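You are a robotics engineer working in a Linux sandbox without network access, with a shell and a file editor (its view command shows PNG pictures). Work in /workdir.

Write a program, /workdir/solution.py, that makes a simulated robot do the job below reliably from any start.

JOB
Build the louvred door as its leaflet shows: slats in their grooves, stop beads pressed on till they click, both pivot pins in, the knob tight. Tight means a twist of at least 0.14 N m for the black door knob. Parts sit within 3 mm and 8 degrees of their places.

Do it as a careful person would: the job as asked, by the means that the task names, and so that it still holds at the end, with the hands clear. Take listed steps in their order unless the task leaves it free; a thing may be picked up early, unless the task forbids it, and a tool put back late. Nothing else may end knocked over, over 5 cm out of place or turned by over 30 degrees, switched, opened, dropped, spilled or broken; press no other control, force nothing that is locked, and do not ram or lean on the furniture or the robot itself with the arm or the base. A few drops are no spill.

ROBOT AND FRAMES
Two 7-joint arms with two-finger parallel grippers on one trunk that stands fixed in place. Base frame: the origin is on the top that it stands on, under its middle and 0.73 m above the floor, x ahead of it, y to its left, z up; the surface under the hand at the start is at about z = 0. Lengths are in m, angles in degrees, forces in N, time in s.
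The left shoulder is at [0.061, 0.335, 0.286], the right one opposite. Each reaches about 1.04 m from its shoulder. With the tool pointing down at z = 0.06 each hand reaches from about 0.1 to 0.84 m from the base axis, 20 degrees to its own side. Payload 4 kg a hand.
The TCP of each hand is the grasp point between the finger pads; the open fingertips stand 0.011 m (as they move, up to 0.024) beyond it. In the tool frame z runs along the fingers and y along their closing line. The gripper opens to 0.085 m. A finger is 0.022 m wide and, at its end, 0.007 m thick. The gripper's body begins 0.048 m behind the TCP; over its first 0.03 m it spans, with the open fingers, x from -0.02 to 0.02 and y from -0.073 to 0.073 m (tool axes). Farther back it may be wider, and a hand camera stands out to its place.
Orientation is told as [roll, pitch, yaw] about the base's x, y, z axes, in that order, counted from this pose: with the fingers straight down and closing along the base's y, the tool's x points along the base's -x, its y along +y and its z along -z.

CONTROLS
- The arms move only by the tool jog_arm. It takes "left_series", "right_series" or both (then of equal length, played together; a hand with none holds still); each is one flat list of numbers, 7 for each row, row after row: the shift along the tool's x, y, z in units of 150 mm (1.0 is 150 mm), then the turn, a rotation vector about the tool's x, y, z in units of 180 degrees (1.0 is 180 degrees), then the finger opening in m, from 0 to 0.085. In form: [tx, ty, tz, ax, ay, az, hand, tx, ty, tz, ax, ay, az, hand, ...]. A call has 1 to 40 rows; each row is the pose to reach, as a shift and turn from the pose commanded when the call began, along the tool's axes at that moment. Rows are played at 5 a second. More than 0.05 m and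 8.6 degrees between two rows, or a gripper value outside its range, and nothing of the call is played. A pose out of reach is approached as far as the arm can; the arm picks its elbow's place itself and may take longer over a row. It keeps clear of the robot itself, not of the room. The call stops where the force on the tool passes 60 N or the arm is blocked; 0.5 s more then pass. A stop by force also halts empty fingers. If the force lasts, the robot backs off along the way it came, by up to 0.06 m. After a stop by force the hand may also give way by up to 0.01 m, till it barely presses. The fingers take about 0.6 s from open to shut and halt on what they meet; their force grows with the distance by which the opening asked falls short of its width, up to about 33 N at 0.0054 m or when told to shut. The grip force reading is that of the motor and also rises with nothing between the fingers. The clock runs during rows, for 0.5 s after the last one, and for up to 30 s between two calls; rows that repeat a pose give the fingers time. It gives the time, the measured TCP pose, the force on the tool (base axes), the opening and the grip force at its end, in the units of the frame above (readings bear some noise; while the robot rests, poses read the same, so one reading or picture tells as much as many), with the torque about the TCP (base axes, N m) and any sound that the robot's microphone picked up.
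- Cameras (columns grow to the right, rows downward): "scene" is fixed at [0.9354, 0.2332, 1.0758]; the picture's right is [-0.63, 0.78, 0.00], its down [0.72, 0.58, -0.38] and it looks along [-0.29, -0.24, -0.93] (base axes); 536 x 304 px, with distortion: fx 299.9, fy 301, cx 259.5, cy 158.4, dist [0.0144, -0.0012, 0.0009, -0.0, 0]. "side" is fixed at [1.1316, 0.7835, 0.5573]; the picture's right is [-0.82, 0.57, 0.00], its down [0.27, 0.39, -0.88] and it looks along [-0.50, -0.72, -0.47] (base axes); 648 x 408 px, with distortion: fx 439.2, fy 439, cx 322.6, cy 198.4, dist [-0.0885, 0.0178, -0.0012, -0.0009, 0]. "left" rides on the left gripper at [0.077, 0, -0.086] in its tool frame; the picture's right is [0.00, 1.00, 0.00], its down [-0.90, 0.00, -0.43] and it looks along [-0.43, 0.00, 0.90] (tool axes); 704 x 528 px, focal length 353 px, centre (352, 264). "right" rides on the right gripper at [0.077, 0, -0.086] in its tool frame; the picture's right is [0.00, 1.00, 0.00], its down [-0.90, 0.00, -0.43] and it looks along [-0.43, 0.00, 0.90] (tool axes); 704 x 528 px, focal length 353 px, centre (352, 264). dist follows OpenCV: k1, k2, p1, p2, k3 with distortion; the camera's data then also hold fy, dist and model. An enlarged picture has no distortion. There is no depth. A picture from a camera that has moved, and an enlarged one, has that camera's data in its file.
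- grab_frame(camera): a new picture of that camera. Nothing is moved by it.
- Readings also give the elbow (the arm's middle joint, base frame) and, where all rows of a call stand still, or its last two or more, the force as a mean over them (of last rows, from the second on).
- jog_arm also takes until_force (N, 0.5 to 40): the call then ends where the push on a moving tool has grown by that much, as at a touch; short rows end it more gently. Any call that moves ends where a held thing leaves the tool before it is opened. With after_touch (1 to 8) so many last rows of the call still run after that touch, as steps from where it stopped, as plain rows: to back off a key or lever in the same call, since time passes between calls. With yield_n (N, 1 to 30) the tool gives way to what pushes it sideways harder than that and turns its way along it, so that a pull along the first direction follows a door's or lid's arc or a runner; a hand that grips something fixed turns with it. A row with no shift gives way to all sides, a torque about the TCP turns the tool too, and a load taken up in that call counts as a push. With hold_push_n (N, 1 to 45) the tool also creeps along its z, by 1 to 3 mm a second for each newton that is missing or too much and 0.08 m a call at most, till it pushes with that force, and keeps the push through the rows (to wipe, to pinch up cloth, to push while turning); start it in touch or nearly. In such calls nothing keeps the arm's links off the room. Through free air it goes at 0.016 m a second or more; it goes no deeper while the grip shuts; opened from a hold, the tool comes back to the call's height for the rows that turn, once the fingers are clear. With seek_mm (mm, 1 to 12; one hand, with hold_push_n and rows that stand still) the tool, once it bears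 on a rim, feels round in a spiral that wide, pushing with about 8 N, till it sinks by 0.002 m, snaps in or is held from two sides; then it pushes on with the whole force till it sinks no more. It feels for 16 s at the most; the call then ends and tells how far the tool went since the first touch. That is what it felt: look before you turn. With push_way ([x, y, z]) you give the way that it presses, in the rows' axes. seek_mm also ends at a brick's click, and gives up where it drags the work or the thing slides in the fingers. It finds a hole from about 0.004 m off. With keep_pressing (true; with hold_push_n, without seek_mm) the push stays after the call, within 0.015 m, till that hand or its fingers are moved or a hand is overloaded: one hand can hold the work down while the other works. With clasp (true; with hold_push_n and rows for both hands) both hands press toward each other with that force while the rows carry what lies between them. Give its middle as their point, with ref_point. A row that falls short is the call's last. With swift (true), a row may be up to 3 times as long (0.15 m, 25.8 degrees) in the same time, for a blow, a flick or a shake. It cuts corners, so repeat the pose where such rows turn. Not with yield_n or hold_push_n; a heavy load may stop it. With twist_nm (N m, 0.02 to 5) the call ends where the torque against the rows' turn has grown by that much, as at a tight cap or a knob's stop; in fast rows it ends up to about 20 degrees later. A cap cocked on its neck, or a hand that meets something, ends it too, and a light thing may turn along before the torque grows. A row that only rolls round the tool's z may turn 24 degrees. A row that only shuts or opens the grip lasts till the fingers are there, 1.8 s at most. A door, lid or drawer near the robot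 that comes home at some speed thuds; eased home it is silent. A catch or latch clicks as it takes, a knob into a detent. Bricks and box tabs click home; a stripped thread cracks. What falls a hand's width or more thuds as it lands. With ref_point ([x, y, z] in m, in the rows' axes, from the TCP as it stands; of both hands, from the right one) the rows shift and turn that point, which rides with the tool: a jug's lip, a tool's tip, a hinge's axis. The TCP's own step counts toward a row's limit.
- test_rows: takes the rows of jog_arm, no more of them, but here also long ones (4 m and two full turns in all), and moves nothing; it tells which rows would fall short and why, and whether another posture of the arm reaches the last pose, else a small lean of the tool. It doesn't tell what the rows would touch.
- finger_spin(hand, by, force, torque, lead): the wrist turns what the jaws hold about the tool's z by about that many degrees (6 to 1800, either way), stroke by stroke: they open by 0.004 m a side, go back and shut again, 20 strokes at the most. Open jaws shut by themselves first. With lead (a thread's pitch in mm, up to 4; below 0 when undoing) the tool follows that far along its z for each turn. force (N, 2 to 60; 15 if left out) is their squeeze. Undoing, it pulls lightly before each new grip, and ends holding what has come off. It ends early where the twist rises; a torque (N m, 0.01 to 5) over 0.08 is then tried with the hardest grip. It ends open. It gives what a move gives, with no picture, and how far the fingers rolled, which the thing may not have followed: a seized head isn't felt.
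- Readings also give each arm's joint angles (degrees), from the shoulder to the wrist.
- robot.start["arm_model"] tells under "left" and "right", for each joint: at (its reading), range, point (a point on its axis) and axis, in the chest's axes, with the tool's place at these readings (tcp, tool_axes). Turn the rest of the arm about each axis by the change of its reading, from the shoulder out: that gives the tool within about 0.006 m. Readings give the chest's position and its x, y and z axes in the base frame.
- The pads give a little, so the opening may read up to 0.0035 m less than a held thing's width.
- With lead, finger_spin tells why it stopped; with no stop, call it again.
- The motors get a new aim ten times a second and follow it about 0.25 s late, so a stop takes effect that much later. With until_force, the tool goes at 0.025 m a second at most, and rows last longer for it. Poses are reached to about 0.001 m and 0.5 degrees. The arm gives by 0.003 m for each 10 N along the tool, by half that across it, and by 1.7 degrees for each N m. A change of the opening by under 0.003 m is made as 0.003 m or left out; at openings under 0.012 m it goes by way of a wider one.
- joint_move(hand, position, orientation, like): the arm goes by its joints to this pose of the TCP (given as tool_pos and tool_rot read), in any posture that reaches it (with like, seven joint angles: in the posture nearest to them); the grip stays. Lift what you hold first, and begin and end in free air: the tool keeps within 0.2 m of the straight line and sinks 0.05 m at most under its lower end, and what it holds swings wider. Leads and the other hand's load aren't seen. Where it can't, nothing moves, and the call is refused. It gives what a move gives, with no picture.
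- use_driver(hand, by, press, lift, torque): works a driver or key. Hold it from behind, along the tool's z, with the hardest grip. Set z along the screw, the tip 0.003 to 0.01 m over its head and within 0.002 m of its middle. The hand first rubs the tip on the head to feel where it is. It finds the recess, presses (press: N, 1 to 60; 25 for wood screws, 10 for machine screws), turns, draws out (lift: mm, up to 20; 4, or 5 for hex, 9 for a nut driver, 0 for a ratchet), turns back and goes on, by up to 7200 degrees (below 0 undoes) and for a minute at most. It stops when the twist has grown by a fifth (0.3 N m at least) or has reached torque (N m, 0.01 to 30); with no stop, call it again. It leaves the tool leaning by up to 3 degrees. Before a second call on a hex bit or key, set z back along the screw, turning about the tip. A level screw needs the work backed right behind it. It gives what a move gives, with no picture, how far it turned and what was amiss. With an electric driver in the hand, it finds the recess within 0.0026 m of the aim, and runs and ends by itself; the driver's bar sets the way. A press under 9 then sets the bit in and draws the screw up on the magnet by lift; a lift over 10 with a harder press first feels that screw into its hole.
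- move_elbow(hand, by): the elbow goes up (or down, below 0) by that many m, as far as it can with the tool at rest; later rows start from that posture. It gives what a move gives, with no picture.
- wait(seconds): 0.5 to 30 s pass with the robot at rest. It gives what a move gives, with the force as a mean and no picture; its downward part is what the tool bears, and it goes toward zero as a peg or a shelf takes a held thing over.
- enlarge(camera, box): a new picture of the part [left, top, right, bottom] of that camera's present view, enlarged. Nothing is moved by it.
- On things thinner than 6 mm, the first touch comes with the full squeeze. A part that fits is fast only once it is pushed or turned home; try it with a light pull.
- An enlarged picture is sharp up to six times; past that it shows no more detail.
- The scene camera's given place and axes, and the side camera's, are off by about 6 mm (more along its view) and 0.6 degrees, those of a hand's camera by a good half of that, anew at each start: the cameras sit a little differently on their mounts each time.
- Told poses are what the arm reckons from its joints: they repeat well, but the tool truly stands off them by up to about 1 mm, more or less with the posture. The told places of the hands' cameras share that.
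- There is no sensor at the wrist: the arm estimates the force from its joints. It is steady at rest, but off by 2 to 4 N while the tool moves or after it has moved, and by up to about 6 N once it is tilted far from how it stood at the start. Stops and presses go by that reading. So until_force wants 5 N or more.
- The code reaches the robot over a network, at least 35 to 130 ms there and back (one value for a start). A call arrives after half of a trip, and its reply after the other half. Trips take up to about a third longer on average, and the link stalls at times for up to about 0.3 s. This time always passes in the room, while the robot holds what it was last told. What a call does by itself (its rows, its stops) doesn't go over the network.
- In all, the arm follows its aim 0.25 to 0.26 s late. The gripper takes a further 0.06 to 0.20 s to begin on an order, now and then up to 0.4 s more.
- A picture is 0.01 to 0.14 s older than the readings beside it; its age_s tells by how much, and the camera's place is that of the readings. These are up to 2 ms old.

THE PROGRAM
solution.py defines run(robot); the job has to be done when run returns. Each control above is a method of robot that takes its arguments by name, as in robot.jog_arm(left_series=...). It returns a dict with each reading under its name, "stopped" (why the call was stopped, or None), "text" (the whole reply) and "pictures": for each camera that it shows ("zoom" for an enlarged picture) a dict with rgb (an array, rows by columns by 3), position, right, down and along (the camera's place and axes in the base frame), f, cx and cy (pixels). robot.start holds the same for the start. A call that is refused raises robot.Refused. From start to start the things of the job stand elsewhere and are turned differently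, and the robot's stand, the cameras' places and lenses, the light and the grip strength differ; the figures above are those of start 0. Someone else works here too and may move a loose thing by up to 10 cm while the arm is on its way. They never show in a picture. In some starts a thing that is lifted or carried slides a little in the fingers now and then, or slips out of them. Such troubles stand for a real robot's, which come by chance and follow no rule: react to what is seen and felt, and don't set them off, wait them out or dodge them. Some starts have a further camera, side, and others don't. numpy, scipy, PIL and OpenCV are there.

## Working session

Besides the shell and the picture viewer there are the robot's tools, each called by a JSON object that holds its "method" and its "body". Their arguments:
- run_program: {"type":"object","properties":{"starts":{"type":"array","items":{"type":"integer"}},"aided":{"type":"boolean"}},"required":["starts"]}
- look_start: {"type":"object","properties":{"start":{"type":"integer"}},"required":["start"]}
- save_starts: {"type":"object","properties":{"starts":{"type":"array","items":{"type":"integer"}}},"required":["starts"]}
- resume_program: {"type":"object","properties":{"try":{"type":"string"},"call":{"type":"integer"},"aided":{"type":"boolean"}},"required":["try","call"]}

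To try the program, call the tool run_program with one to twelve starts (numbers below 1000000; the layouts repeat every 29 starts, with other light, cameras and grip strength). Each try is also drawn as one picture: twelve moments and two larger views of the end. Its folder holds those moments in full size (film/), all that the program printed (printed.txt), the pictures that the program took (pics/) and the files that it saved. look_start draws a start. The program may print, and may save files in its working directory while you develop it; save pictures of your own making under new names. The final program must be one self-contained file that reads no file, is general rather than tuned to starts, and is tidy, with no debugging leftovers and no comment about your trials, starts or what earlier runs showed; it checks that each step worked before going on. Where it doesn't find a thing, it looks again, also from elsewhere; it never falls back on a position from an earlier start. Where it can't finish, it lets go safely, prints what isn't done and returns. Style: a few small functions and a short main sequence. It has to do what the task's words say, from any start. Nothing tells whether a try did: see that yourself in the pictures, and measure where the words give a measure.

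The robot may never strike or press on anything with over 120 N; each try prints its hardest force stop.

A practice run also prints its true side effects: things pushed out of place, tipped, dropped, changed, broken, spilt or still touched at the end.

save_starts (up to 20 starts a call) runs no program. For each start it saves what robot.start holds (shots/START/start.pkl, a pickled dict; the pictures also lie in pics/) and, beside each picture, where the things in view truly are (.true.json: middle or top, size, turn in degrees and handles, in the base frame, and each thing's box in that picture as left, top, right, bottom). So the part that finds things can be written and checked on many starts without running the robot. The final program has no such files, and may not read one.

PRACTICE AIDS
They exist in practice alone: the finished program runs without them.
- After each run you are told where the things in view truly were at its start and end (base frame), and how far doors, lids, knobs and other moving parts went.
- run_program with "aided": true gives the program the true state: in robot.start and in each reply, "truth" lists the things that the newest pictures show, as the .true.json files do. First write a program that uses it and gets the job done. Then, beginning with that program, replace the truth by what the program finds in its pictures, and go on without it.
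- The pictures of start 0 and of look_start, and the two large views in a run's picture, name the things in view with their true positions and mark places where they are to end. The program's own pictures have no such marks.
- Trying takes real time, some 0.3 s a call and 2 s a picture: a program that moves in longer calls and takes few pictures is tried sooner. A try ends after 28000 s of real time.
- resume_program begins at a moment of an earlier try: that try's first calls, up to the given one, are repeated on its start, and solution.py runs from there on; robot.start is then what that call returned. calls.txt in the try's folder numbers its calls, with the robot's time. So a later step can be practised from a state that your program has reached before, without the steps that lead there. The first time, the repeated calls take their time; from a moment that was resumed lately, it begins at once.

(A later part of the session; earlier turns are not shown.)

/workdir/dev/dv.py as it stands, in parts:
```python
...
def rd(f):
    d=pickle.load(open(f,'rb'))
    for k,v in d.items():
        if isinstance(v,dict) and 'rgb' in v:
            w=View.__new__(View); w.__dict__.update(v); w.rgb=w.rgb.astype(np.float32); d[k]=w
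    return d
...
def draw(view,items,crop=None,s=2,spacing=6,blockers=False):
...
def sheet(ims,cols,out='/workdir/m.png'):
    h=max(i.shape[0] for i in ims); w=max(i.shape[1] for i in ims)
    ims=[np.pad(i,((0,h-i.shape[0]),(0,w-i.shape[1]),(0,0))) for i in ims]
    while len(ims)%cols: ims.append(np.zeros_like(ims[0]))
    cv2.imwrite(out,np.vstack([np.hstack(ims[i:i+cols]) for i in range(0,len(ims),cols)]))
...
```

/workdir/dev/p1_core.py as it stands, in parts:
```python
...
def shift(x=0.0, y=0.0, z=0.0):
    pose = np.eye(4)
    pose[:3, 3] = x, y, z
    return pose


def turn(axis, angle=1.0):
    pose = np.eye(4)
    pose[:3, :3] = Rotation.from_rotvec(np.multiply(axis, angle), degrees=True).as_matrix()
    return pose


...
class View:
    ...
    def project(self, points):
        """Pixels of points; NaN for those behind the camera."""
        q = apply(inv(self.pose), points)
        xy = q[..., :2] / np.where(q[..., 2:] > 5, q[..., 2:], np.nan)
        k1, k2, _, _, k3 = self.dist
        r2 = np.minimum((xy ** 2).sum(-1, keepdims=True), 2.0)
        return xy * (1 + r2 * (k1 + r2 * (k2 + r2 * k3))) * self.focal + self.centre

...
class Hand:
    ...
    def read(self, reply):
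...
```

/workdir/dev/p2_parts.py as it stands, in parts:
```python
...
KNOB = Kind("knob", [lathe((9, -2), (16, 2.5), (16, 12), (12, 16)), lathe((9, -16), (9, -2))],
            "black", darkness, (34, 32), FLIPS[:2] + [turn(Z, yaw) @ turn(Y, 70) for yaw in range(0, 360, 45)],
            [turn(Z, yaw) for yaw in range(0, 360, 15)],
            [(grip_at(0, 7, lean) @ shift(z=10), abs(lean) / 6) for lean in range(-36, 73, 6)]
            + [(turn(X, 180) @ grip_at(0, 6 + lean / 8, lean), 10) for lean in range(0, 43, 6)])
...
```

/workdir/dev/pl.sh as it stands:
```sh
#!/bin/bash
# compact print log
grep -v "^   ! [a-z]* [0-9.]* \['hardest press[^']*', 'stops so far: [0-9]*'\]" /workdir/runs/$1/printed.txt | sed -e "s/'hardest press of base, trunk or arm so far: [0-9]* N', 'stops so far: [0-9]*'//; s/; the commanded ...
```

{"method": "run_program", "body": {"starts": [5,9,4,6]}}

```text
start 5: the program ran to its end; ended at 813 s after 469 calls; force stops 0; side effects: none; picture: runs/018_start5/film.png
truly, at the start (base frame, m): white louvre slat middle [0.555, -0.296, 0.028], turned 180.0 degrees; white louvre slat middle [0.555, -0.326, 0.028], turned 180.0 degrees; white louvre slat middle [0.555, -0.356, 0.028], turned 180.0 degrees; white louvre slat middle [0.555, -0.386, 0.028], turned 180.0 degrees; white louvre slat middle [0.555, -0.416, 0.028], turned 180.0 degrees; white louvre slat middle [0.555, -0.446, 0.028], turned 180.0 degrees; white louvre slat middle [0.555, 0.216, 0.028], turned 180.0 degrees; white louvre slat middle [0.555, 0.246, 0.028], turned 180.0 degrees; white louvre slat middle [0.555, 0.276, 0.028], turned 180.0 degrees; white louvre slat middle [0.555, 0.306, 0.028], turned 180.0 degrees; white louvre slat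 middle [0.555, 0.336, 0.028], turned 180.0 degrees; white louvre slat middle [0.555, 0.366, 0.028], turned 180.0 degrees; pivot pin middle [0.691, -0.374, 0.029], turned 0.0 degrees; pivot pin middle [0.691, 0.294, 0.029], turned 180.0 degrees; green stop bead middle [0.765, -0.36, 0.025], turned 90.0 degrees; green stop bead middle [0.765, -0.165, 0.025], turned 90.0 degrees
truly, at the end (base frame, m): white louvre slat middle [0.585, -0.196, 0.043], turned 90.0 degrees; white louvre slat middle [0.584, -0.172, 0.043], turned 90.0 degrees; white louvre slat middle [0.585, -0.148, 0.043], turned 90.0 degrees; white louvre slat middle [0.584, -0.124, 0.043], turned 90.0 degrees; white louvre slat middle [0.584, -0.1, 0.043], turned 90.0 degrees; white louvre slat middle [0.584, -0.076, 0.043], turned 90.0 degrees; white louvre slat middle [0.584, -0.004, 0.043], turned 90.0 degrees; white louvre slat middle [0.584, 0.02, 0.043], turned 90.0 degrees; white louvre slat middle [0.584, 0.044, 0.043], turned 90.0 degrees; white louvre slat middle [0.584, 0.068, 0.043], turned 90.0 degrees; white louvre slat middle [0.584, 0.092, 0.043], turned 90.0 degrees; white louvre slat middle [0.584, 0.116, 0.043], turned 90.0 degrees; pivot pin middle [0.674, -0.248, 0.043], turned -13.0 degrees; pivot pin middle [0.674, 0.168, 0.043], turned -166.0 degrees; green stop bead middle [0.667, -0.136, 0.066], turned 90.0 degrees; green stop bead middle [0.501, -0.136, 0.066], turned 90.0 degrees
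  26.56] 0.92
park right [-22.5, 29.9, -11.6, 78.9, 5.8, 71.7, 10.8] False
the knob cannot be gripped; trying again
park left [-7.8, 27.1, -2.9, 82.7, 1.5, 70.2, 4.8] False
park right [-22.2, 30.2, -11.4, 78.5, 5.8, 72.3, 10.2] False
== fit_knob ['', ''] 635.0
door [-1.11  0.56 -0.27  0.    0.   -0.19] 0.58
search knob 282.6 96.89 [280.85 -96.4    1.41   4.86   2.12  26.54] 0.9
park right [-15.2, 29.1, -0.4, 79.3, 0.5, 71.6, 14.7] False
the knob cannot be gripped; trying again
park left [-7.8, 27.2, -2.8, 82.8, 1.4, 70.0, 4.4] False
park right [-15.6, 29.2, -0.4, 79.3, 0.0, 71.6, 14.9] False
== fit_knob ['', ''] 671.8
door [-1.55 -0.06 -0.2   0.    0.   -0.01] 0.6
search knob 282.67 96.32 [280.65 -96.4    2.01   5.02   1.06  66.08] 0.9
park right [-9.6, 29.3, 9.4, 79.2, -5.0, 72.1, 19.5] False
the knob cannot be gripped; trying again
park left [-7.8, 27.1, -2.9, 82.7, 1.4, 70.1, 4.9] False
park right [-9.5, 28.8, 9.4, 80.1, -5.1, 71.2, 19.4] False
== fit_knob ['', ''] 704.1
elbow [22.7, 64.6, 37.4, 24.1, -29.7, 70.2, -98.7] [22.6, 64.2, 35.7, 24.6, -28.1, 69.6, -98.8] 710.2
door [-1.16  0.46 -0.21  0.    0.   -0.11] 0.63
search knob 282.47 96.31 [281.19 -97.03   1.18   0.38   0.18  33.69] 0.91
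elbow [21.1, 63.2, 25.1, 25.6, -17.0, 67.6, -11.6] [21.1, 63.2, 25.1, 25.6, -17.0, 67.6, -11.6] 731.1
park right [-1.2, 30.1, 23.4, 79.8, -12.3, 72.7, 25.7] False
the knob cannot be gripped; trying again
park left [-7.8, 27.1, -2.9, 82.7, 1.4, 70.1, 4.9] False
park right [-0.7, 29.9, 23.6, 80.0, -11.8, 72.6, 25.2] False
== fit_knob ['', ''] 739.2
elbow [23.9, 65.4, 45.2, 24.1, -36.9, 71.1, -97.5] [21.3, 63.8, 28.6, 24.4, -20.6, 68.7, -100.7] 746.0
door [-1.18  0.6  -0.11  0.    0.   -0.18] 0.55
search knob 283.0 96.94 [280.76 -97.92   0.61  -5.66  -1.6  -69.97] 0.91
park right [-5.6, 29.3, 15.4, 79.8, -7.6, 72.0, 21.2] False
the knob cannot be gripped; trying again
park left [-7.8, 27.2, -2.9, 82.7, 1.4, 70.1, 4.9] False
park right [-5.9, 28.9, 15.2, 80.2, -8.0, 71.5, 21.5] False
== fit_knob ['', ''] 777.3
elbow [23.9, 64.9, 44.0, 24.9, -36.2, 70.8, -97.4] [22.6, 63.8, 35.3, 25.4, -27.6, 69.2, -99.0] 785.2
door [-1.07  1.52 -0.14  0.    0.    0.14] 0.57
search knob 282.58 97.83 [280.9  -96.49   1.13   4.85   0.27  44.96] 0.92
park right [-0.9, 29.8, 23.1, 80.1, -11.8, 72.1, 25.0] False
Not finished: the knob cannot be gripped. Not fitted: {'knob': 1}
park left [-7.9, 27.2, -2.9, 82.8, 1.4, 70.1, 4.9] False
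park right [-1.0, 29.8, 23.1, 80.0, -11.7, 72.6, 24.9] False

start 9: the program ran to its end; ended at 987 s after 468 calls; force stops 0; side effects: none; picture: runs/018_start9/film.png
truly, at the start (base frame, m): white louvre slat middle [0.455, -0.346, 0.028], turned -180.0 degrees; white louvre slat middle [0.455, -0.376, 0.028], turned -180.0 degrees; white louvre slat middle [0.455, -0.406, 0.028], turned -180.0 degrees; white louvre slat middle [0.455, -0.436, 0.028], turned -180.0 degrees; white louvre slat middle [0.455, -0.466, 0.028], turned -180.0 degrees; white louvre slat middle [0.455, -0.496, 0.028], turned -180.0 degrees; white louvre slat middle [0.455, 0.166, 0.028], turned -180.0 degrees; white louvre slat middle [0.455, 0.196, 0.028], turned -180.0 degrees; white louvre slat middle [0.455, 0.226, 0.028], turned -180.0 degrees; white louvre slat middle [0.455, 0.256, 0.028], turned -180.0 degrees; white louvre slat middle [0.455, 0.286, 0.028], turned -180.0 degrees; white louvre slat middle [0.455, 0.316, 0.028], turned -180.0 degrees; pivot pin middle [0.591, -0.424, 0.029], turned 0.0 degrees; pivot pin middle [0.591, 0.244, 0.029], turned 180.0 degrees; green stop bead middle [0.665, -0.41, 0.025], turned 90.0 degrees; green stop bead middle [0.665, -0.215, 0.025], turned 90.0 degrees
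truly, at the end (base frame, m): white louvre slat middle [0.486, -0.247, 0.043], turned 90.0 degrees; white louvre slat middle [0.486, -0.199, 0.043], turned 90.0 degrees; white louvre slat middle [0.486, -0.223, 0.043], turned 90.0 degrees; white louvre slat middle [0.486, -0.175, 0.043], turned 90.0 degrees; white louvre slat middle [0.486, -0.151, 0.043], turned 90.0 degrees; white louvre slat middle [0.486, -0.127, 0.043], turned 90.0 degrees; white louvre slat middle [0.486, -0.055, 0.043], turned 90.0 degrees; white louvre slat middle [0.485, -0.031, 0.043], turned 90.0 degrees; white louvre slat middle [0.486, -0.007, 0.043], turned 90.0 degrees; white louvre slat middle [0.486, 0.017, 0.043], turned 90.0 degrees; white louvre slat middle [0.485, 0.041, 0.043], turned 90.0 degrees; white louvre slat middle [0.485, 0.065, 0.043], turned 90.0 degrees; pivot pin middle [0.576, -0.299, 0.043], turned -13.0 degrees; pivot pin middle [0.576, 0.118, 0.043], turned -167.0 degrees; green stop bead middle [0.569, -0.186, 0.066], turned 90.0 degrees; green stop bead middle [0.403, -0.187, 0.066], turned 90.0 degrees
ht', 'pivot pin', '', ''] 651.7
pick pivot pin [-0.21 -0.13  0.68  0.14  0.07] 0.73
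grip 17.5 [ 0.22 -0.1  -0.52 -0.07 -0.1  -0.26]
door [ 0.03 -0.78 -0.22  0.   -0.01 -0.01] 0.96
in [-10.04  -0.18  -0.09   0.08  -0.3   -0.05] [ 0.1 -1.2  0.5]
door [ 0.15 -0.85  0.05 -0.    0.   -0.07] 0.78
pin [-10.83  -0.15  -0.47   0.    -0.85   0.21] 0.65
park right [-14.8, 19.2, 13.9, 95.4, -4.8, 66.0, 29.8] False
== press_pins [''] 676.4
door [-0.93 -0.62  0.04  0.    0.    0.01] 0.98
pin [-11.18   0.14  -0.39   0.     0.22   0.47] 0.46
door [ 0.24 -0.77  0.04 -0.    0.   -0.05] 0.82
pin [-10.96  -0.23  -0.23   0.     0.61   0.33] 0.62
pushed [array([-23.62,  -0.45,  -5.19]), array([-22.  ,   0.07,  -4.99])] [array([-2.6, 16.9,  4. ]), array([ -1.4, -16.5,   3.9])] [9.9, 9.5]  None
door [-0.4   0.53  0.05  0.    0.    0.33] 1.0
pin [-0.67 -0.72 -0.45  0.   -1.    0.64] 0.65
door [-0.04  0.34  0.07 -0.   -0.    0.26] 1.0
pin [-0.26  0.74 -1.21 -0.   -1.48 -1.04] 0.54
park left [13.6, 14.2, 17.1, 102.7, -4.4, 63.7, 4.8] False
park right [-12.4, 19.2, 17.2, 95.5, -5.9, 66.2, 31.0] False
KEEP pins 719.0
== fit_knob ['', ''] 719.0
elbow [23.2, 59.5, 30.9, 28.5, -25.9, 93.3, -99.2] [21.2, 59.0, 21.8, 28.1, -18.1, 92.6, -101.3] 725.1
door [ 0.26  0.13  0.47 -0.01 -0.    0.34] 0.95
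search knob 231.38 47.5 [231.45 -47.12  15.87  -1.69   3.52 -49.84] 0.82
park right [-17.1, 19.1, 11.2, 95.4, -4.2, 66.0, 29.6] False
pick knob [ 0.27  0.08 -1.02 -0.3  -0.11] 0.86
grip 31.2 [ 1.07  0.29  0.04 -0.09 -0.2  -0.  ]
held [-0.67 -0.14 -0.85 -0.03  0.63 -0.  ] 0.92 31.2
door [ 0.05  0.63  0.19 -0.01 -0.    0.34] 0.95
on [-0.09 -0.38  9.31 -0.2   0.   -0.04] [-0.2  1.4  4.5]
   ! right 791.1 ['the right tool went since the first touch: [0.0001, -0.0014, -0.0005]'] [ 6.9 13.   5.1] [33.0, 36.8, 6.0, 95.5, -4.9, 47.2, -24.5]
on [-0.29 -1.35  3.39  0.4  -0.8   0.06] [ 6.9 13.   5.1]
knob [-0.11 -0.54  4.08 -0.36  0.56  0.  ] 0.7
door [ 0.95 -0.72  0.02  0.   -0.01  0.15] 0.96
['time: 847.5', 'fingers rolled: 720.0', 'strokes: 5'] [-0.08  0.25 -1.11]
['time: 907.4', 'fingers rolled: 720.0', 'strokes: 5'] [-0.14  0.43 -2.31]
['time: 974.5', 'fingers rolled: 682.0', 'strokes: 6', 'stopped: the twist at the wrist rose to the torque asked for'] [-0.22  0.22 -3.11]
knob [-0.16 -0.34 -1.92 -0.64  0.46  0.  ] 0.68
door [ 0.73 -0.46 -0.05  0.   -0.01  0.15] 0.97
The door is built.
park left [13.3, 14.2, 16.9, 102.6, -4.6, 63.9, 5.0] False
park right [-16.7, 19.3, 11.6, 95.2, -4.1, 65.9, 29.2] False

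start 4: the program ran to its end; ended at 802 s after 365 calls; force stops 0; side effects: none; picture: runs/018_start4/film.png
truly, at the start (base frame, m): white louvre slat middle [0.505, -0.146, 0.028], turned 180.0 degrees; white louvre slat middle [0.505, -0.176, 0.028], turned 180.0 degrees; white louvre slat middle [0.505, -0.206, 0.028], turned 180.0 degrees; white louvre slat middle [0.505, -0.236, 0.028], turned 180.0 degrees; white louvre slat middle [0.505, -0.266, 0.028], turned 180.0 degrees; white louvre slat middle [0.505, -0.296, 0.028], turned 180.0 degrees; white louvre slat middle [0.505, 0.366, 0.028], turned 180.0 degrees; white louvre slat middle [0.505, 0.396, 0.028], turned 180.0 degrees; white louvre slat middle [0.505, 0.426, 0.028], turned 180.0 degrees; white louvre slat middle [0.505, 0.456, 0.028], turned 180.0 degrees; white louvre slat middle [0.505, 0.486, 0.028], turned 180.0 degrees; white louvre slat middle [0.505, 0.516, 0.028], turned 180.0 degrees; pivot pin middle [0.641, -0.224, 0.029], turned 0.0 degrees; pivot pin middle [0.641, 0.444, 0.029], turned 180.0 degrees; green stop bead middle [0.715, -0.21, 0.025], turned 90.0 degrees; green stop bead middle [0.715, -0.015, 0.025], turned 90.0 degrees
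truly, at the end (base frame, m): white louvre slat middle [0.535, -0.047, 0.043], turned 90.0 degrees; white louvre slat middle [0.535, -0.023, 0.043], turned 90.0 degrees; white louvre slat middle [0.536, 0.001, 0.043], turned 90.0 degrees; white louvre slat middle [0.535, 0.025, 0.043], turned 90.0 degrees; white louvre slat middle [0.535, 0.049, 0.043], turned 90.0 degrees; white louvre slat middle [0.535, 0.073, 0.043], turned 90.0 degrees; white louvre slat middle [0.536, 0.145, 0.043], turned 90.0 degrees; white louvre slat middle [0.535, 0.169, 0.043], turned 90.0 degrees; white louvre slat middle [0.535, 0.193, 0.043], turned 90.0 degrees; white louvre slat middle [0.536, 0.217, 0.043], turned 90.0 degrees; white louvre slat middle [0.536, 0.241, 0.043], turned 90.0 degrees; white louvre slat middle [0.536, 0.265, 0.043], turned 90.0 degrees; pivot pin middle [0.626, -0.098, 0.043], turned -13.0 degrees; pivot pin middle [0.625, 0.317, 0.043], turned -167.0 degrees; green stop bead middle [0.619, 0.014, 0.066], turned 90.0 degrees; green stop bead middle [0.453, 0.013, 0.066], turned 90.0 degrees
-0.28 -0.13  0.73 -0.17  0.2  -0.05]
door [-0.75 -0.24 -0.45 -0.   -0.    0.09] 0.85
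in [-10.69   0.29   0.19  -0.03   0.    -0.14] [-2.   2.   3.8]
door [-1.05  0.33  0.04  0.    0.    0.01] 0.91
pin [-11.56   0.32  -0.33  -0.    -0.25  -0.47] 0.54
park left [-19.9, 26.0, 7.1, 84.5, -3.2, 69.8, 27.4] False
== fit_next ['right', 'pivot pin', '', ''] 476.1
pick pivot pin [-1.19  0.56  0.49  0.04  0.12] 0.76
grip 17.7 [ 0.06 -0.23  0.19  0.28  0.2  -0.38]
door [-0.49  0.63 -0.5   0.   -0.   -0.14] 0.99
in [-9.62  0.08  0.49  0.12  0.2   0.08] [-1.7 -0.5  1. ]
door [-0.9   0.45  0.04 -0.    0.    0.03] 0.95
pin [-10.98   0.05  -0.09   0.     0.11   0.58] 0.48
park right [9.2, 20.7, 9.6, 93.1, -3.5, 66.5, 1.6] False
== press_pins [''] 501.2
door [-0.7   0.7   0.03  0.    0.    0.2 ] 0.98
pin [-11.63   0.36  -0.33  -0.    -0.82  -0.56] 0.54
door [-0.63  0.58  0.04 -0.    0.   -0.02] 1.0
pin [-11.    -0.12  -0.1    0.     0.41   0.55] 0.49
pushed [array([-23.54,  -0.25,  -4.79]), array([-22.08,  -1.12,  -4.99])] [array([-3.1, 14.9,  3. ]), array([ -3.2, -16.9,   2.9])] [10.0, 10.0]  None
door [-0.97  0.22  0.03  0.    0.    0.18] 0.98
pin [-0.57 -0.61 -0.66  0.   -1.54  0.98] 0.68
door [ 0.58  0.1   0.05 -0.    0.   -0.13] 0.96
pin [-0.39  0.51 -0.27  0.   -1.03 -0.32] 0.53
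park left [-19.4, 26.1, 8.1, 84.4, -3.7, 69.8, 28.3] False
park right [9.8, 20.8, 10.5, 92.7, -3.9, 67.2, 1.8] False
KEEP pins 544.9
== fit_knob ['', ''] 544.9
door [-0.15 -0.44  0.14 -0.   -0.    0.21] 0.92
search knob 174.91 0.06 [174.55   0.34  26.78   0.16   2.39   2.38] 0.95
park left [-22.7, 26.3, 3.0, 84.2, -1.4, 69.6, 26.2] False
pick knob [ 0.08  0.17 -0.43 -0.08 -0.02] 0.98
grip 31.6 [-0.15 -0.11 -0.15  0.02 -0.    0.02]
held [-0.87  0.09 -0.51 -0.26  0.63  0.  ] 0.88 31.6
door [ 0.43 -0.46  0.28  0.   -0.    0.18] 0.96
on [-1.28  0.    3.66  0.07  0.3  -0.16] [-3.4  1.   2.8]
knob [-0.57 -0.26  3.59 -0.44  0.55  0.  ] 0.62
door [ 0.61 -0.41 -0.13 -0.01 -0.01  0.09] 0.95
['time: 661.5', 'fingers rolled: 720.0', 'strokes: 5'] [-0.61  0.02 -2.67]
['time: 721.2', 'fingers rolled: 720.0', 'strokes: 5'] [-1.14  0.31 -3.77]
['time: 788.8', 'fingers rolled: 684.0', 'strokes: 6', 'stopped: the twist at the wrist rose to the torque asked for'] [ 0.22  1.05 -5.16]
knob [-0.59 -0.16 -2.12  0.01  0.25  0.  ] 0.68
door [ 0.42 -0.31  0.06 -0.01 -0.01  0.08] 0.94
The door is built.
park left [-20.1, 25.9, 6.6, 84.4, -2.6, 69.8, 27.1] False
park right [9.7, 20.3, 10.3, 93.6, -4.0, 66.1, 1.8] False

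start 6: the program ran to its end; ended at 675 s after 350 calls; force stops 0; side effects: none; picture: runs/018_start6/film.png
truly, at the start (base frame, m): white louvre slat middle [0.605, -0.296, 0.028], turned -178.0 degrees; white louvre slat middle [0.605, -0.326, 0.028], turned -178.0 degrees; white louvre slat middle [0.605, -0.356, 0.028], turned -178.0 degrees; white louvre slat middle [0.605, -0.386, 0.028], turned -178.0 degrees; white louvre slat middle [0.605, -0.416, 0.028], turned -178.0 degrees; white louvre slat middle [0.605, -0.446, 0.028], turned -178.0 degrees; white louvre slat middle [0.605, 0.216, 0.028], turned -178.0 degrees; white louvre slat middle [0.605, 0.246, 0.028], turned -178.0 degrees; white louvre slat middle [0.605, 0.276, 0.028], turned -178.0 degrees; white louvre slat middle [0.605, 0.306, 0.028], turned -178.0 degrees; white louvre slat middle [0.605, 0.336, 0.028], turned -178.0 degrees; white louvre slat middle [0.605, 0.366, 0.028], turned -178.0 degrees; pivot pin middle [0.741, -0.374, 0.029], turned 0.0 degrees; pivot pin middle [0.741, 0.294, 0.029], turned 180.0 degrees; green stop bead middle [0.815, -0.36, 0.025], turned 90.0 degrees; green stop bead middle [0.815, -0.165, 0.025], turned 90.0 degrees
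truly, at the end (base frame, m): white louvre slat middle [0.634, -0.196, 0.043], turned 90.0 degrees; white louvre slat middle [0.635, -0.172, 0.043], turned 90.0 degrees; white louvre slat middle [0.634, -0.148, 0.043], turned 90.0 degrees; white louvre slat middle [0.634, -0.124, 0.043], turned 90.0 degrees; white louvre slat middle [0.634, -0.1, 0.043], turned 90.0 degrees; white louvre slat middle [0.635, -0.076, 0.043], turned 90.0 degrees; white louvre slat middle [0.634, -0.004, 0.043], turned 90.0 degrees; white louvre slat middle [0.635, 0.02, 0.043], turned 90.0 degrees; white louvre slat middle [0.634, 0.044, 0.043], turned 90.0 degrees; white louvre slat middle [0.634, 0.068, 0.043], turned 90.0 degrees; white louvre slat middle [0.634, 0.092, 0.043], turned 90.0 degrees; white louvre slat middle [0.634, 0.116, 0.043], turned 90.0 degrees; pivot pin middle [0.741, -0.374, 0.029], turned 0.0 degrees; pivot pin middle [0.741, 0.294, 0.029], turned 180.0 degrees; green stop bead middle [0.815, -0.36, 0.025], turned 90.0 degrees; green stop bead middle [0.815, -0.165, 0.025], turned 90.0 degrees
True 
== fit_next ['left', 'stop bead', '', ''] 460.6
door [-0.88 -0.08  0.63  0.01  0.    0.08] 0.88
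search stop bead 130 180 [188.2  128.44  25.47   0.24  -0.22  85.97] 0.93
pegs [-0.03 -1.5  -0.66  0.    0.    0.06] 0.82
a stop bead is lost or cannot be gripped; trying again
park left [-1.9, 33.6, 6.2, 71.3, -3.4, 75.3, 8.1] False
park right [-8.9, 35.3, 8.7, 68.8, -4.7, 75.8, 17.1] False
== fit_next ['left', 'stop bead', '', ''] 497.9
door [-0.95 -0.13  0.23 -0.   -0.    0.11] 0.88
search stop bead 130 180 [188.42 128.    24.97  -3.35  -3.81  85.98] 0.92
pegs [ 0.07 -1.11 -0.79  0.   -0.   -0.05] 0.79
a stop bead is lost or cannot be gripped; trying again
park left [-4.9, 33.7, 0.6, 71.5, 0.0, 74.8, 5.6] False
park right [-9.5, 35.6, 8.3, 68.0, -5.0, 76.7, 17.9] False
== fit_next ['left', 'stop bead', '', ''] 533.5
door [-0.95 -0.35  0.08  0.01 -0.    0.09] 0.88
search stop bead 130 180 [188.19 128.02  24.87   0.93   0.32  85.95] 0.92
pegs [-0.06 -1.18 -0.98  0.   -0.    0.08] 0.79
a stop bead is lost or cannot be gripped; trying again
park left [-8.3, 33.9, -5.3, 71.2, 3.3, 74.9, 3.3] False
park right [-9.4, 35.7, 8.4, 68.0, -5.1, 76.7, 17.3] False
== fit_next ['left', 'stop bead', '', ''] 568.4
door [-1.29 -0.05  0.11 -0.   -0.    0.06] 0.89
search stop bead 130 180 [188.03 128.14  25.06   0.52  -0.24  86.01] 0.92
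pegs [ 0.22 -1.27 -0.96  0.   -0.   -0.  ] 0.78
a stop bead is lost or cannot be gripped; trying again
park left [-11.7, 34.7, -11.5, 70.3, 6.8, 75.7, 0.9] False
park right [-9.0, 35.7, 8.6, 68.1, -4.7, 76.6, 17.0] False
== fit_next ['left', 'stop bead', '', ''] 603.1
elbow [11.0, 60.9, -26.3, 27.2, 26.6, 85.1, 67.4] [12.6, 59.9, -17.7, 27.7, 18.7, 84.1, 69.2] 609.3
door [-1.17 -0.09  0.13  0.02  0.01  0.11] 0.86
search stop bead 130 180 [188.38 127.91  23.37   4.3    3.57  85.89] 0.92
pegs [-0.29 -1.1  -0.63  0.    0.    0.06] 0.82
a stop bead is lost or cannot be gripped; trying again
park left [-8.5, 33.9, -5.7, 71.4, 3.5, 74.8, 3.0] False
park right [-9.4, 35.7, 8.4, 68.1, -5.1, 76.7, 17.3] False
== fit_next ['left', 'stop bead', '', ''] 638.7
door [-0.87 -0.21  0.31  0.01  0.01  0.13] 0.88
search stop bead 130 180 [188.33 128.14  24.96   0.26  -0.56  86.05] 0.92
pegs [-0.06 -1.24 -0.73  0.   -0.    0.04] 0.79
Not finished: a stop bead is lost or cannot be gripped. Not fitted: {'knob': 1, 'stop bead': 3, 'pivot pin': 2}
park left [-12.2, 34.4, -12.5, 71.3, 7.4, 75.0, 0.0] False
park right [-9.4, 35.5, 8.3, 68.4, -5.0, 76.3, 17.6] False
```

```bash
cd /workdir; F='^pick slat\|^grip 6\|^ends\|^door\|^in \|^home\|^park\|^elbow'; for r in 018_start6 018_start9; do echo "#### $r"; dev/pl.sh $r 150 | grep -v "$F" | uniq -w 30 | head -48; done; echo '#### 5'; dev/pl.sh 018_start5 150 | grep -i "knob" | head
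```

```text
#### 018_start6
left mount [ 1.26  0.33 -4.87 -0.31 -0.37 -0.35] door [634.21 -40.71  -0.    -0.    -0.    -0.1 ] 0.93
right mount [-0.5   1.13  1.2  -0.1  -0.1  -0.16] door [635.13 -39.99   0.    -0.     0.     0.05] 0.96
KEEP calibrated 68.0
== fit_next ['left', 'slat', '', ''] 68.0
== fit_next ['right', 'slat', '', ''] 176.7
KEEP slats 294.4
== clear_knob_away ['', ''] 294.4
search knob 170.0 80.0 [263.43 525.2   25.5  -48.65  64.95  71.58] 0.31
search knob 170 80 [ 101.45 -253.18   27.95   -1.1     1.08   64.66] 0.93
pick knob [ 0.13  0.5  -1.09  0.03  0.31] 0.98
grip 31.7 [-0.21  0.34 -0.54  0.03 -0.05 -0.27]
== fit_next ['left', 'stop bead', '', ''] 386.7
pegs [-0.03 -1.16 -0.73 -0.   -0.   -0.08] 0.85
pick stop bead [-0.2   0.4   0.05 -0.01 -0.09] 1.0
grip 25.6 [-0.69 -0.68 -0.59  0.29 -0.19  0.06]
   ! left 400.3 ['stopped in row 4 (left hand): the held thing left the tool] [ 0.5 -0.6  1.6] [12.2, 60.6, -29.2, 51.1, 38.7, 59.2, 49.6]
the left hand was stopped: stopped in row 4 (left hand): the held thing left the tool
== fit_next ['left', 'stop bead', '', ''] 409.6
search stop bead 130 180 [188.1  127.85  24.58   0.64  -0.15  86.01] 0.91
pegs [-0.2  -1.36 -0.75 -0.   -0.    0.03] 0.85
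pick stop bead [-0.07  0.28 -0.09 -0.01  0.76] 0.95
grip 25.3 [-0.08 -0.53 -0.96  0.34  0.12 -0.43]
held [ 0.14 -0.33 -0.41 -0.12  0.29  0.33] 0.62 25.3
light [ 0.16  0.84  1.44  0.34  0.19 -0.  ] [-2.4  0.4  6.5] 
pressed [-0.03  0.24  0.34  0.34  0.19 -0.  ] [-9.9  4.5 28.5] heard: snap
lies [-0.07 -1.05  0.07 -0.07 -0.23  0.03] 0.99 True 
== fit_next ['left', 'stop bead', '', ''] 460.6
search stop bead 130 180 [188.2  128.44  25.47   0.24  -0.22  85.97] 0.93
pegs [-0.03 -1.5  -0.66  0.    0.    0.06] 0.82
a stop bead is lost or cannot be gripped; trying again
== fit_next ['left', 'stop bead', '', ''] 497.9
search stop bead 130 180 [188.42 128.    24.97  -3.35  -3.81  85.98] 0.92
pegs [ 0.07 -1.11 -0.79  0.   -0.   -0.05] 0.79
a stop bead is lost or cannot be gripped; trying again
== fit_next ['left', 'stop bead', '', ''] 533.5
search stop bead 130 180 [188.19 128.02  24.87   0.93   0.32  85.95] 0.92
pegs [-0.06 -1.18 -0.98  0.   -0.    0.08] 0.79
a stop bead is lost or cannot be gripped; trying again
== fit_next ['left', 'stop bead', '', ''] 568.4
search stop bead 130 180 [188.03 128.14  25.06   0.52  -0.24  86.01] 0.92
pegs [ 0.22 -1.27 -0.96  0.   -0.   -0.  ] 0.78
a stop bead is lost or cannot be gripped; trying again
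== fit_next ['left', 'stop bead', '', ''] 603.1
search stop bead 130 180 [188.38 127.91  23.37   4.3    3.57  85.89] 0.92
pegs [-0.29 -1.1  -0.63  0.    0.    0.06] 0.82
a stop bead is lost or cannot be gripped; trying again
== fit_next ['left', 'stop bead', '', ''] 638.7
search stop bead 130 180 [188.33 128.14  24.96   0.26  -0.56  86.05] 0.92
#### 018_start9
left mount [ 1.45 -1.46  3.41 -0.31 -0.    0.11] door [485.53 -90.01   0.    -0.     0.     0.04] 0.96
right mount [ 4.24 -0.4   4.97 -0.18  0.13  0.09] door [484.93 -89.94   0.     0.     0.    -0.  ] 0.97
KEEP calibrated 68.1
== fit_next ['left', 'slat', '', ''] 68.1
a slat caught on its grooves; trying again
== fit_next ['left', 'slat', '', ''] 97.6
search slat 0 230 [-29.2  255.66  28.49  -0.31  -0.04  -0.03] 0.95
a slat caught on its grooves; trying again
   ! left 136.0 ["stopped in row 6 (left hand): the force on the tool changed by as much as was asked] [ 0.7 -0.5  0.9] [47.2, 29.5, 19.8, 132.2, 35.1
== fit_next ['left', 'slat', '', ''] 142.0
search slat 0 230 [-28.35 256.12  28.16  -0.65  -0.17   0.07] 0.95
== fit_next ['left', 'slat', '', ''] 174.7
== fit_next ['right', 'slat', '', ''] 261.6
   ! right 287.7 ['stopped in row 3 (right hand): the held thing left the tool] [1.8 0.7 0.9] [3.5, 14.8, 6.0, 136.0, 8.4, 8.2, -5.4]
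the right hand was stopped: stopped in row 3 (right hand): the held thing left the tool
== fit_next ['right', 'slat', '', ''] 295.3
search slat 0 230 [ 0.75 64.54 66.1  75.62 -0.02 -0.07] 0.82
a slat is not where it was; trying again
== fit_next ['right', 'slat', '', ''] 328.9
search slat 0 230 [ -2.43 216.23   7.62  38.12   0.01  -0.02] 0.94
== fit_next ['right', 'slat', '', ''] 369.0
search slat 0 230 [ -35.29 -286.66   28.5    -0.04   -0.04    0.02] 0.83
== fit_next ['right', 'slat', '', ''] 410.9
KEEP slats 473.6
== clear_knob_away ['', ''] 473.6
search knob 170.0 80.0 [231.38 -47.5   14.67  -0.52   1.01  80.84] 0.77
== fit_next ['left', 'stop bead', '', ''] 514.3
pegs [-0.04 -1.38 -1.25 -0.   -0.   -0.04] 0.85
pick stop bead [-0.51 -0.05  0.91  0.03  0.72] 1.0
grip 23.9 [ 0.12 -0.83 -0.68 -0.02  0.1   0.37]
held [ 0.26  0.7  -1.34 -1.06  0.1  -0.17] 0.99 23.9
light [-0.06  0.31  2.43 -0.24 -0.1  -0.1 ] [ 1.9 -1.5  3.5] 
pressed [ 0.18 -0.17 -0.67  0.06 -0.2   0.  ] [-5.3  2.7 27.2] heard: snap
lies [-0.27 -1.24 -0.09  0.65 -0.39 -0.1 ] 1.0 True 
== fit_next ['left', 'stop bead', '', ''] 538.6
pegs [ 0.16 -1.33 -1.03  0.   -0.   -0.05] 0.76
pick stop bead [-0.47 -0.16  1.11  0.04  0.76] 0.94
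grip 23.9 [-0.22 -0.2   0.51  0.14 -0.19  0.38]
held [-0.17 -0.04 -1.63 -1.42  0.08 -0.18] 1.0 23.9
light [-0.04  0.43  1.91 -0.26  0.08  0.1 ] [-1.9  2.1  8.2] 
pressed [ 0.2   0.29 -0.39  0.14 -0.03  0.1 ] [-9.3  7.5 27.6] heard: snap
lies [-0.06 -1.1   0.18  0.3  -0.32 -0.04] 1.0 True 
== fit_next ['right', 'stop bead', '', ''] 568.3
pegs [ 0.06  0.53 -0.89  0.    0.    0.07] 0.84
pick stop bead [-0.03 -0.28  0.26  0.07  0.33] 1.0
grip 23.9 [-0.38  0.6   0.05 -0.03 -0.   -0.03]
held [-0.11 -0.15  5.39 -1.18 -4.19  0.26] 0.68 23.9
light [ 0.01  0.26  7.76 -0.34  0.41  0.04] [2.1 0.7 4.3] 
#### 5
== clear_knob_away ['', ''] 358.5
search knob 170.0 80.0 [ 281.97  -98.63   12.64  134.36 -117.29    3.55] 0.8
== fit_knob ['', ''] 595.3
search knob 281.97 98.63 [280.79 -96.97   1.3    0.72   0.88  26.56] 0.92
the knob cannot be gripped; trying again
== fit_knob ['', ''] 635.0
search knob 282.6 96.89 [280.85 -96.4    1.41   4.86   2.12  26.54] 0.9
the knob cannot be gripped; trying again
== fit_knob ['', ''] 671.8
search knob 282.67 96.32 [280.65 -96.4    2.01   5.02   1.06  66.08] 0.9
```

```bash
cd /workdir; cat > dev/t11.py <<'EOF'
exec(open('/workdir/dev/dv.py').read())
key=lambda f:int(f.split('_')[-1][:-4])
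fs=sorted(glob.glob('/workdir/runs/018_start5/search_*'),key=key); print(fs)
ims=[]
for f in fs[:2]:
    d=rd(f)
    for i in range(3):
        v=d[str(i)]; p=d['door']@shift(281,-97,16)@turn(X,180); c=v.project(p[:3,3]).astype(int); c=np.clip(c,70,[634,458])
        ims.append(draw(v,[(KNOB.shape,p),(KNOB.shape,d['door']@shift(281,-96.5,1.2))],crop=(c[0]-70,c[1]-70,c[0]+70,c[1]+70),s=4,spacing=3))
sheet(ims,3)
EOF
python dev/t11.py
```

```text
['/workdir/runs/018_start5/search_187.pkl', '/workdir/runs/018_start5/search_227.pkl', '/workdir/runs/018_start5/search_373.pkl', '/workdir/runs/018_start5/search_614.pkl', '/workdir/runs/018_start5/search_650.pkl', '/workdir/runs/018_start5/search_687.pkl', '/workdir/runs/018_start5/search_720.pkl', '/workdir/runs/018_start5/search_756.pkl', '/workdir/runs/018_start5/search_796.pkl']
```

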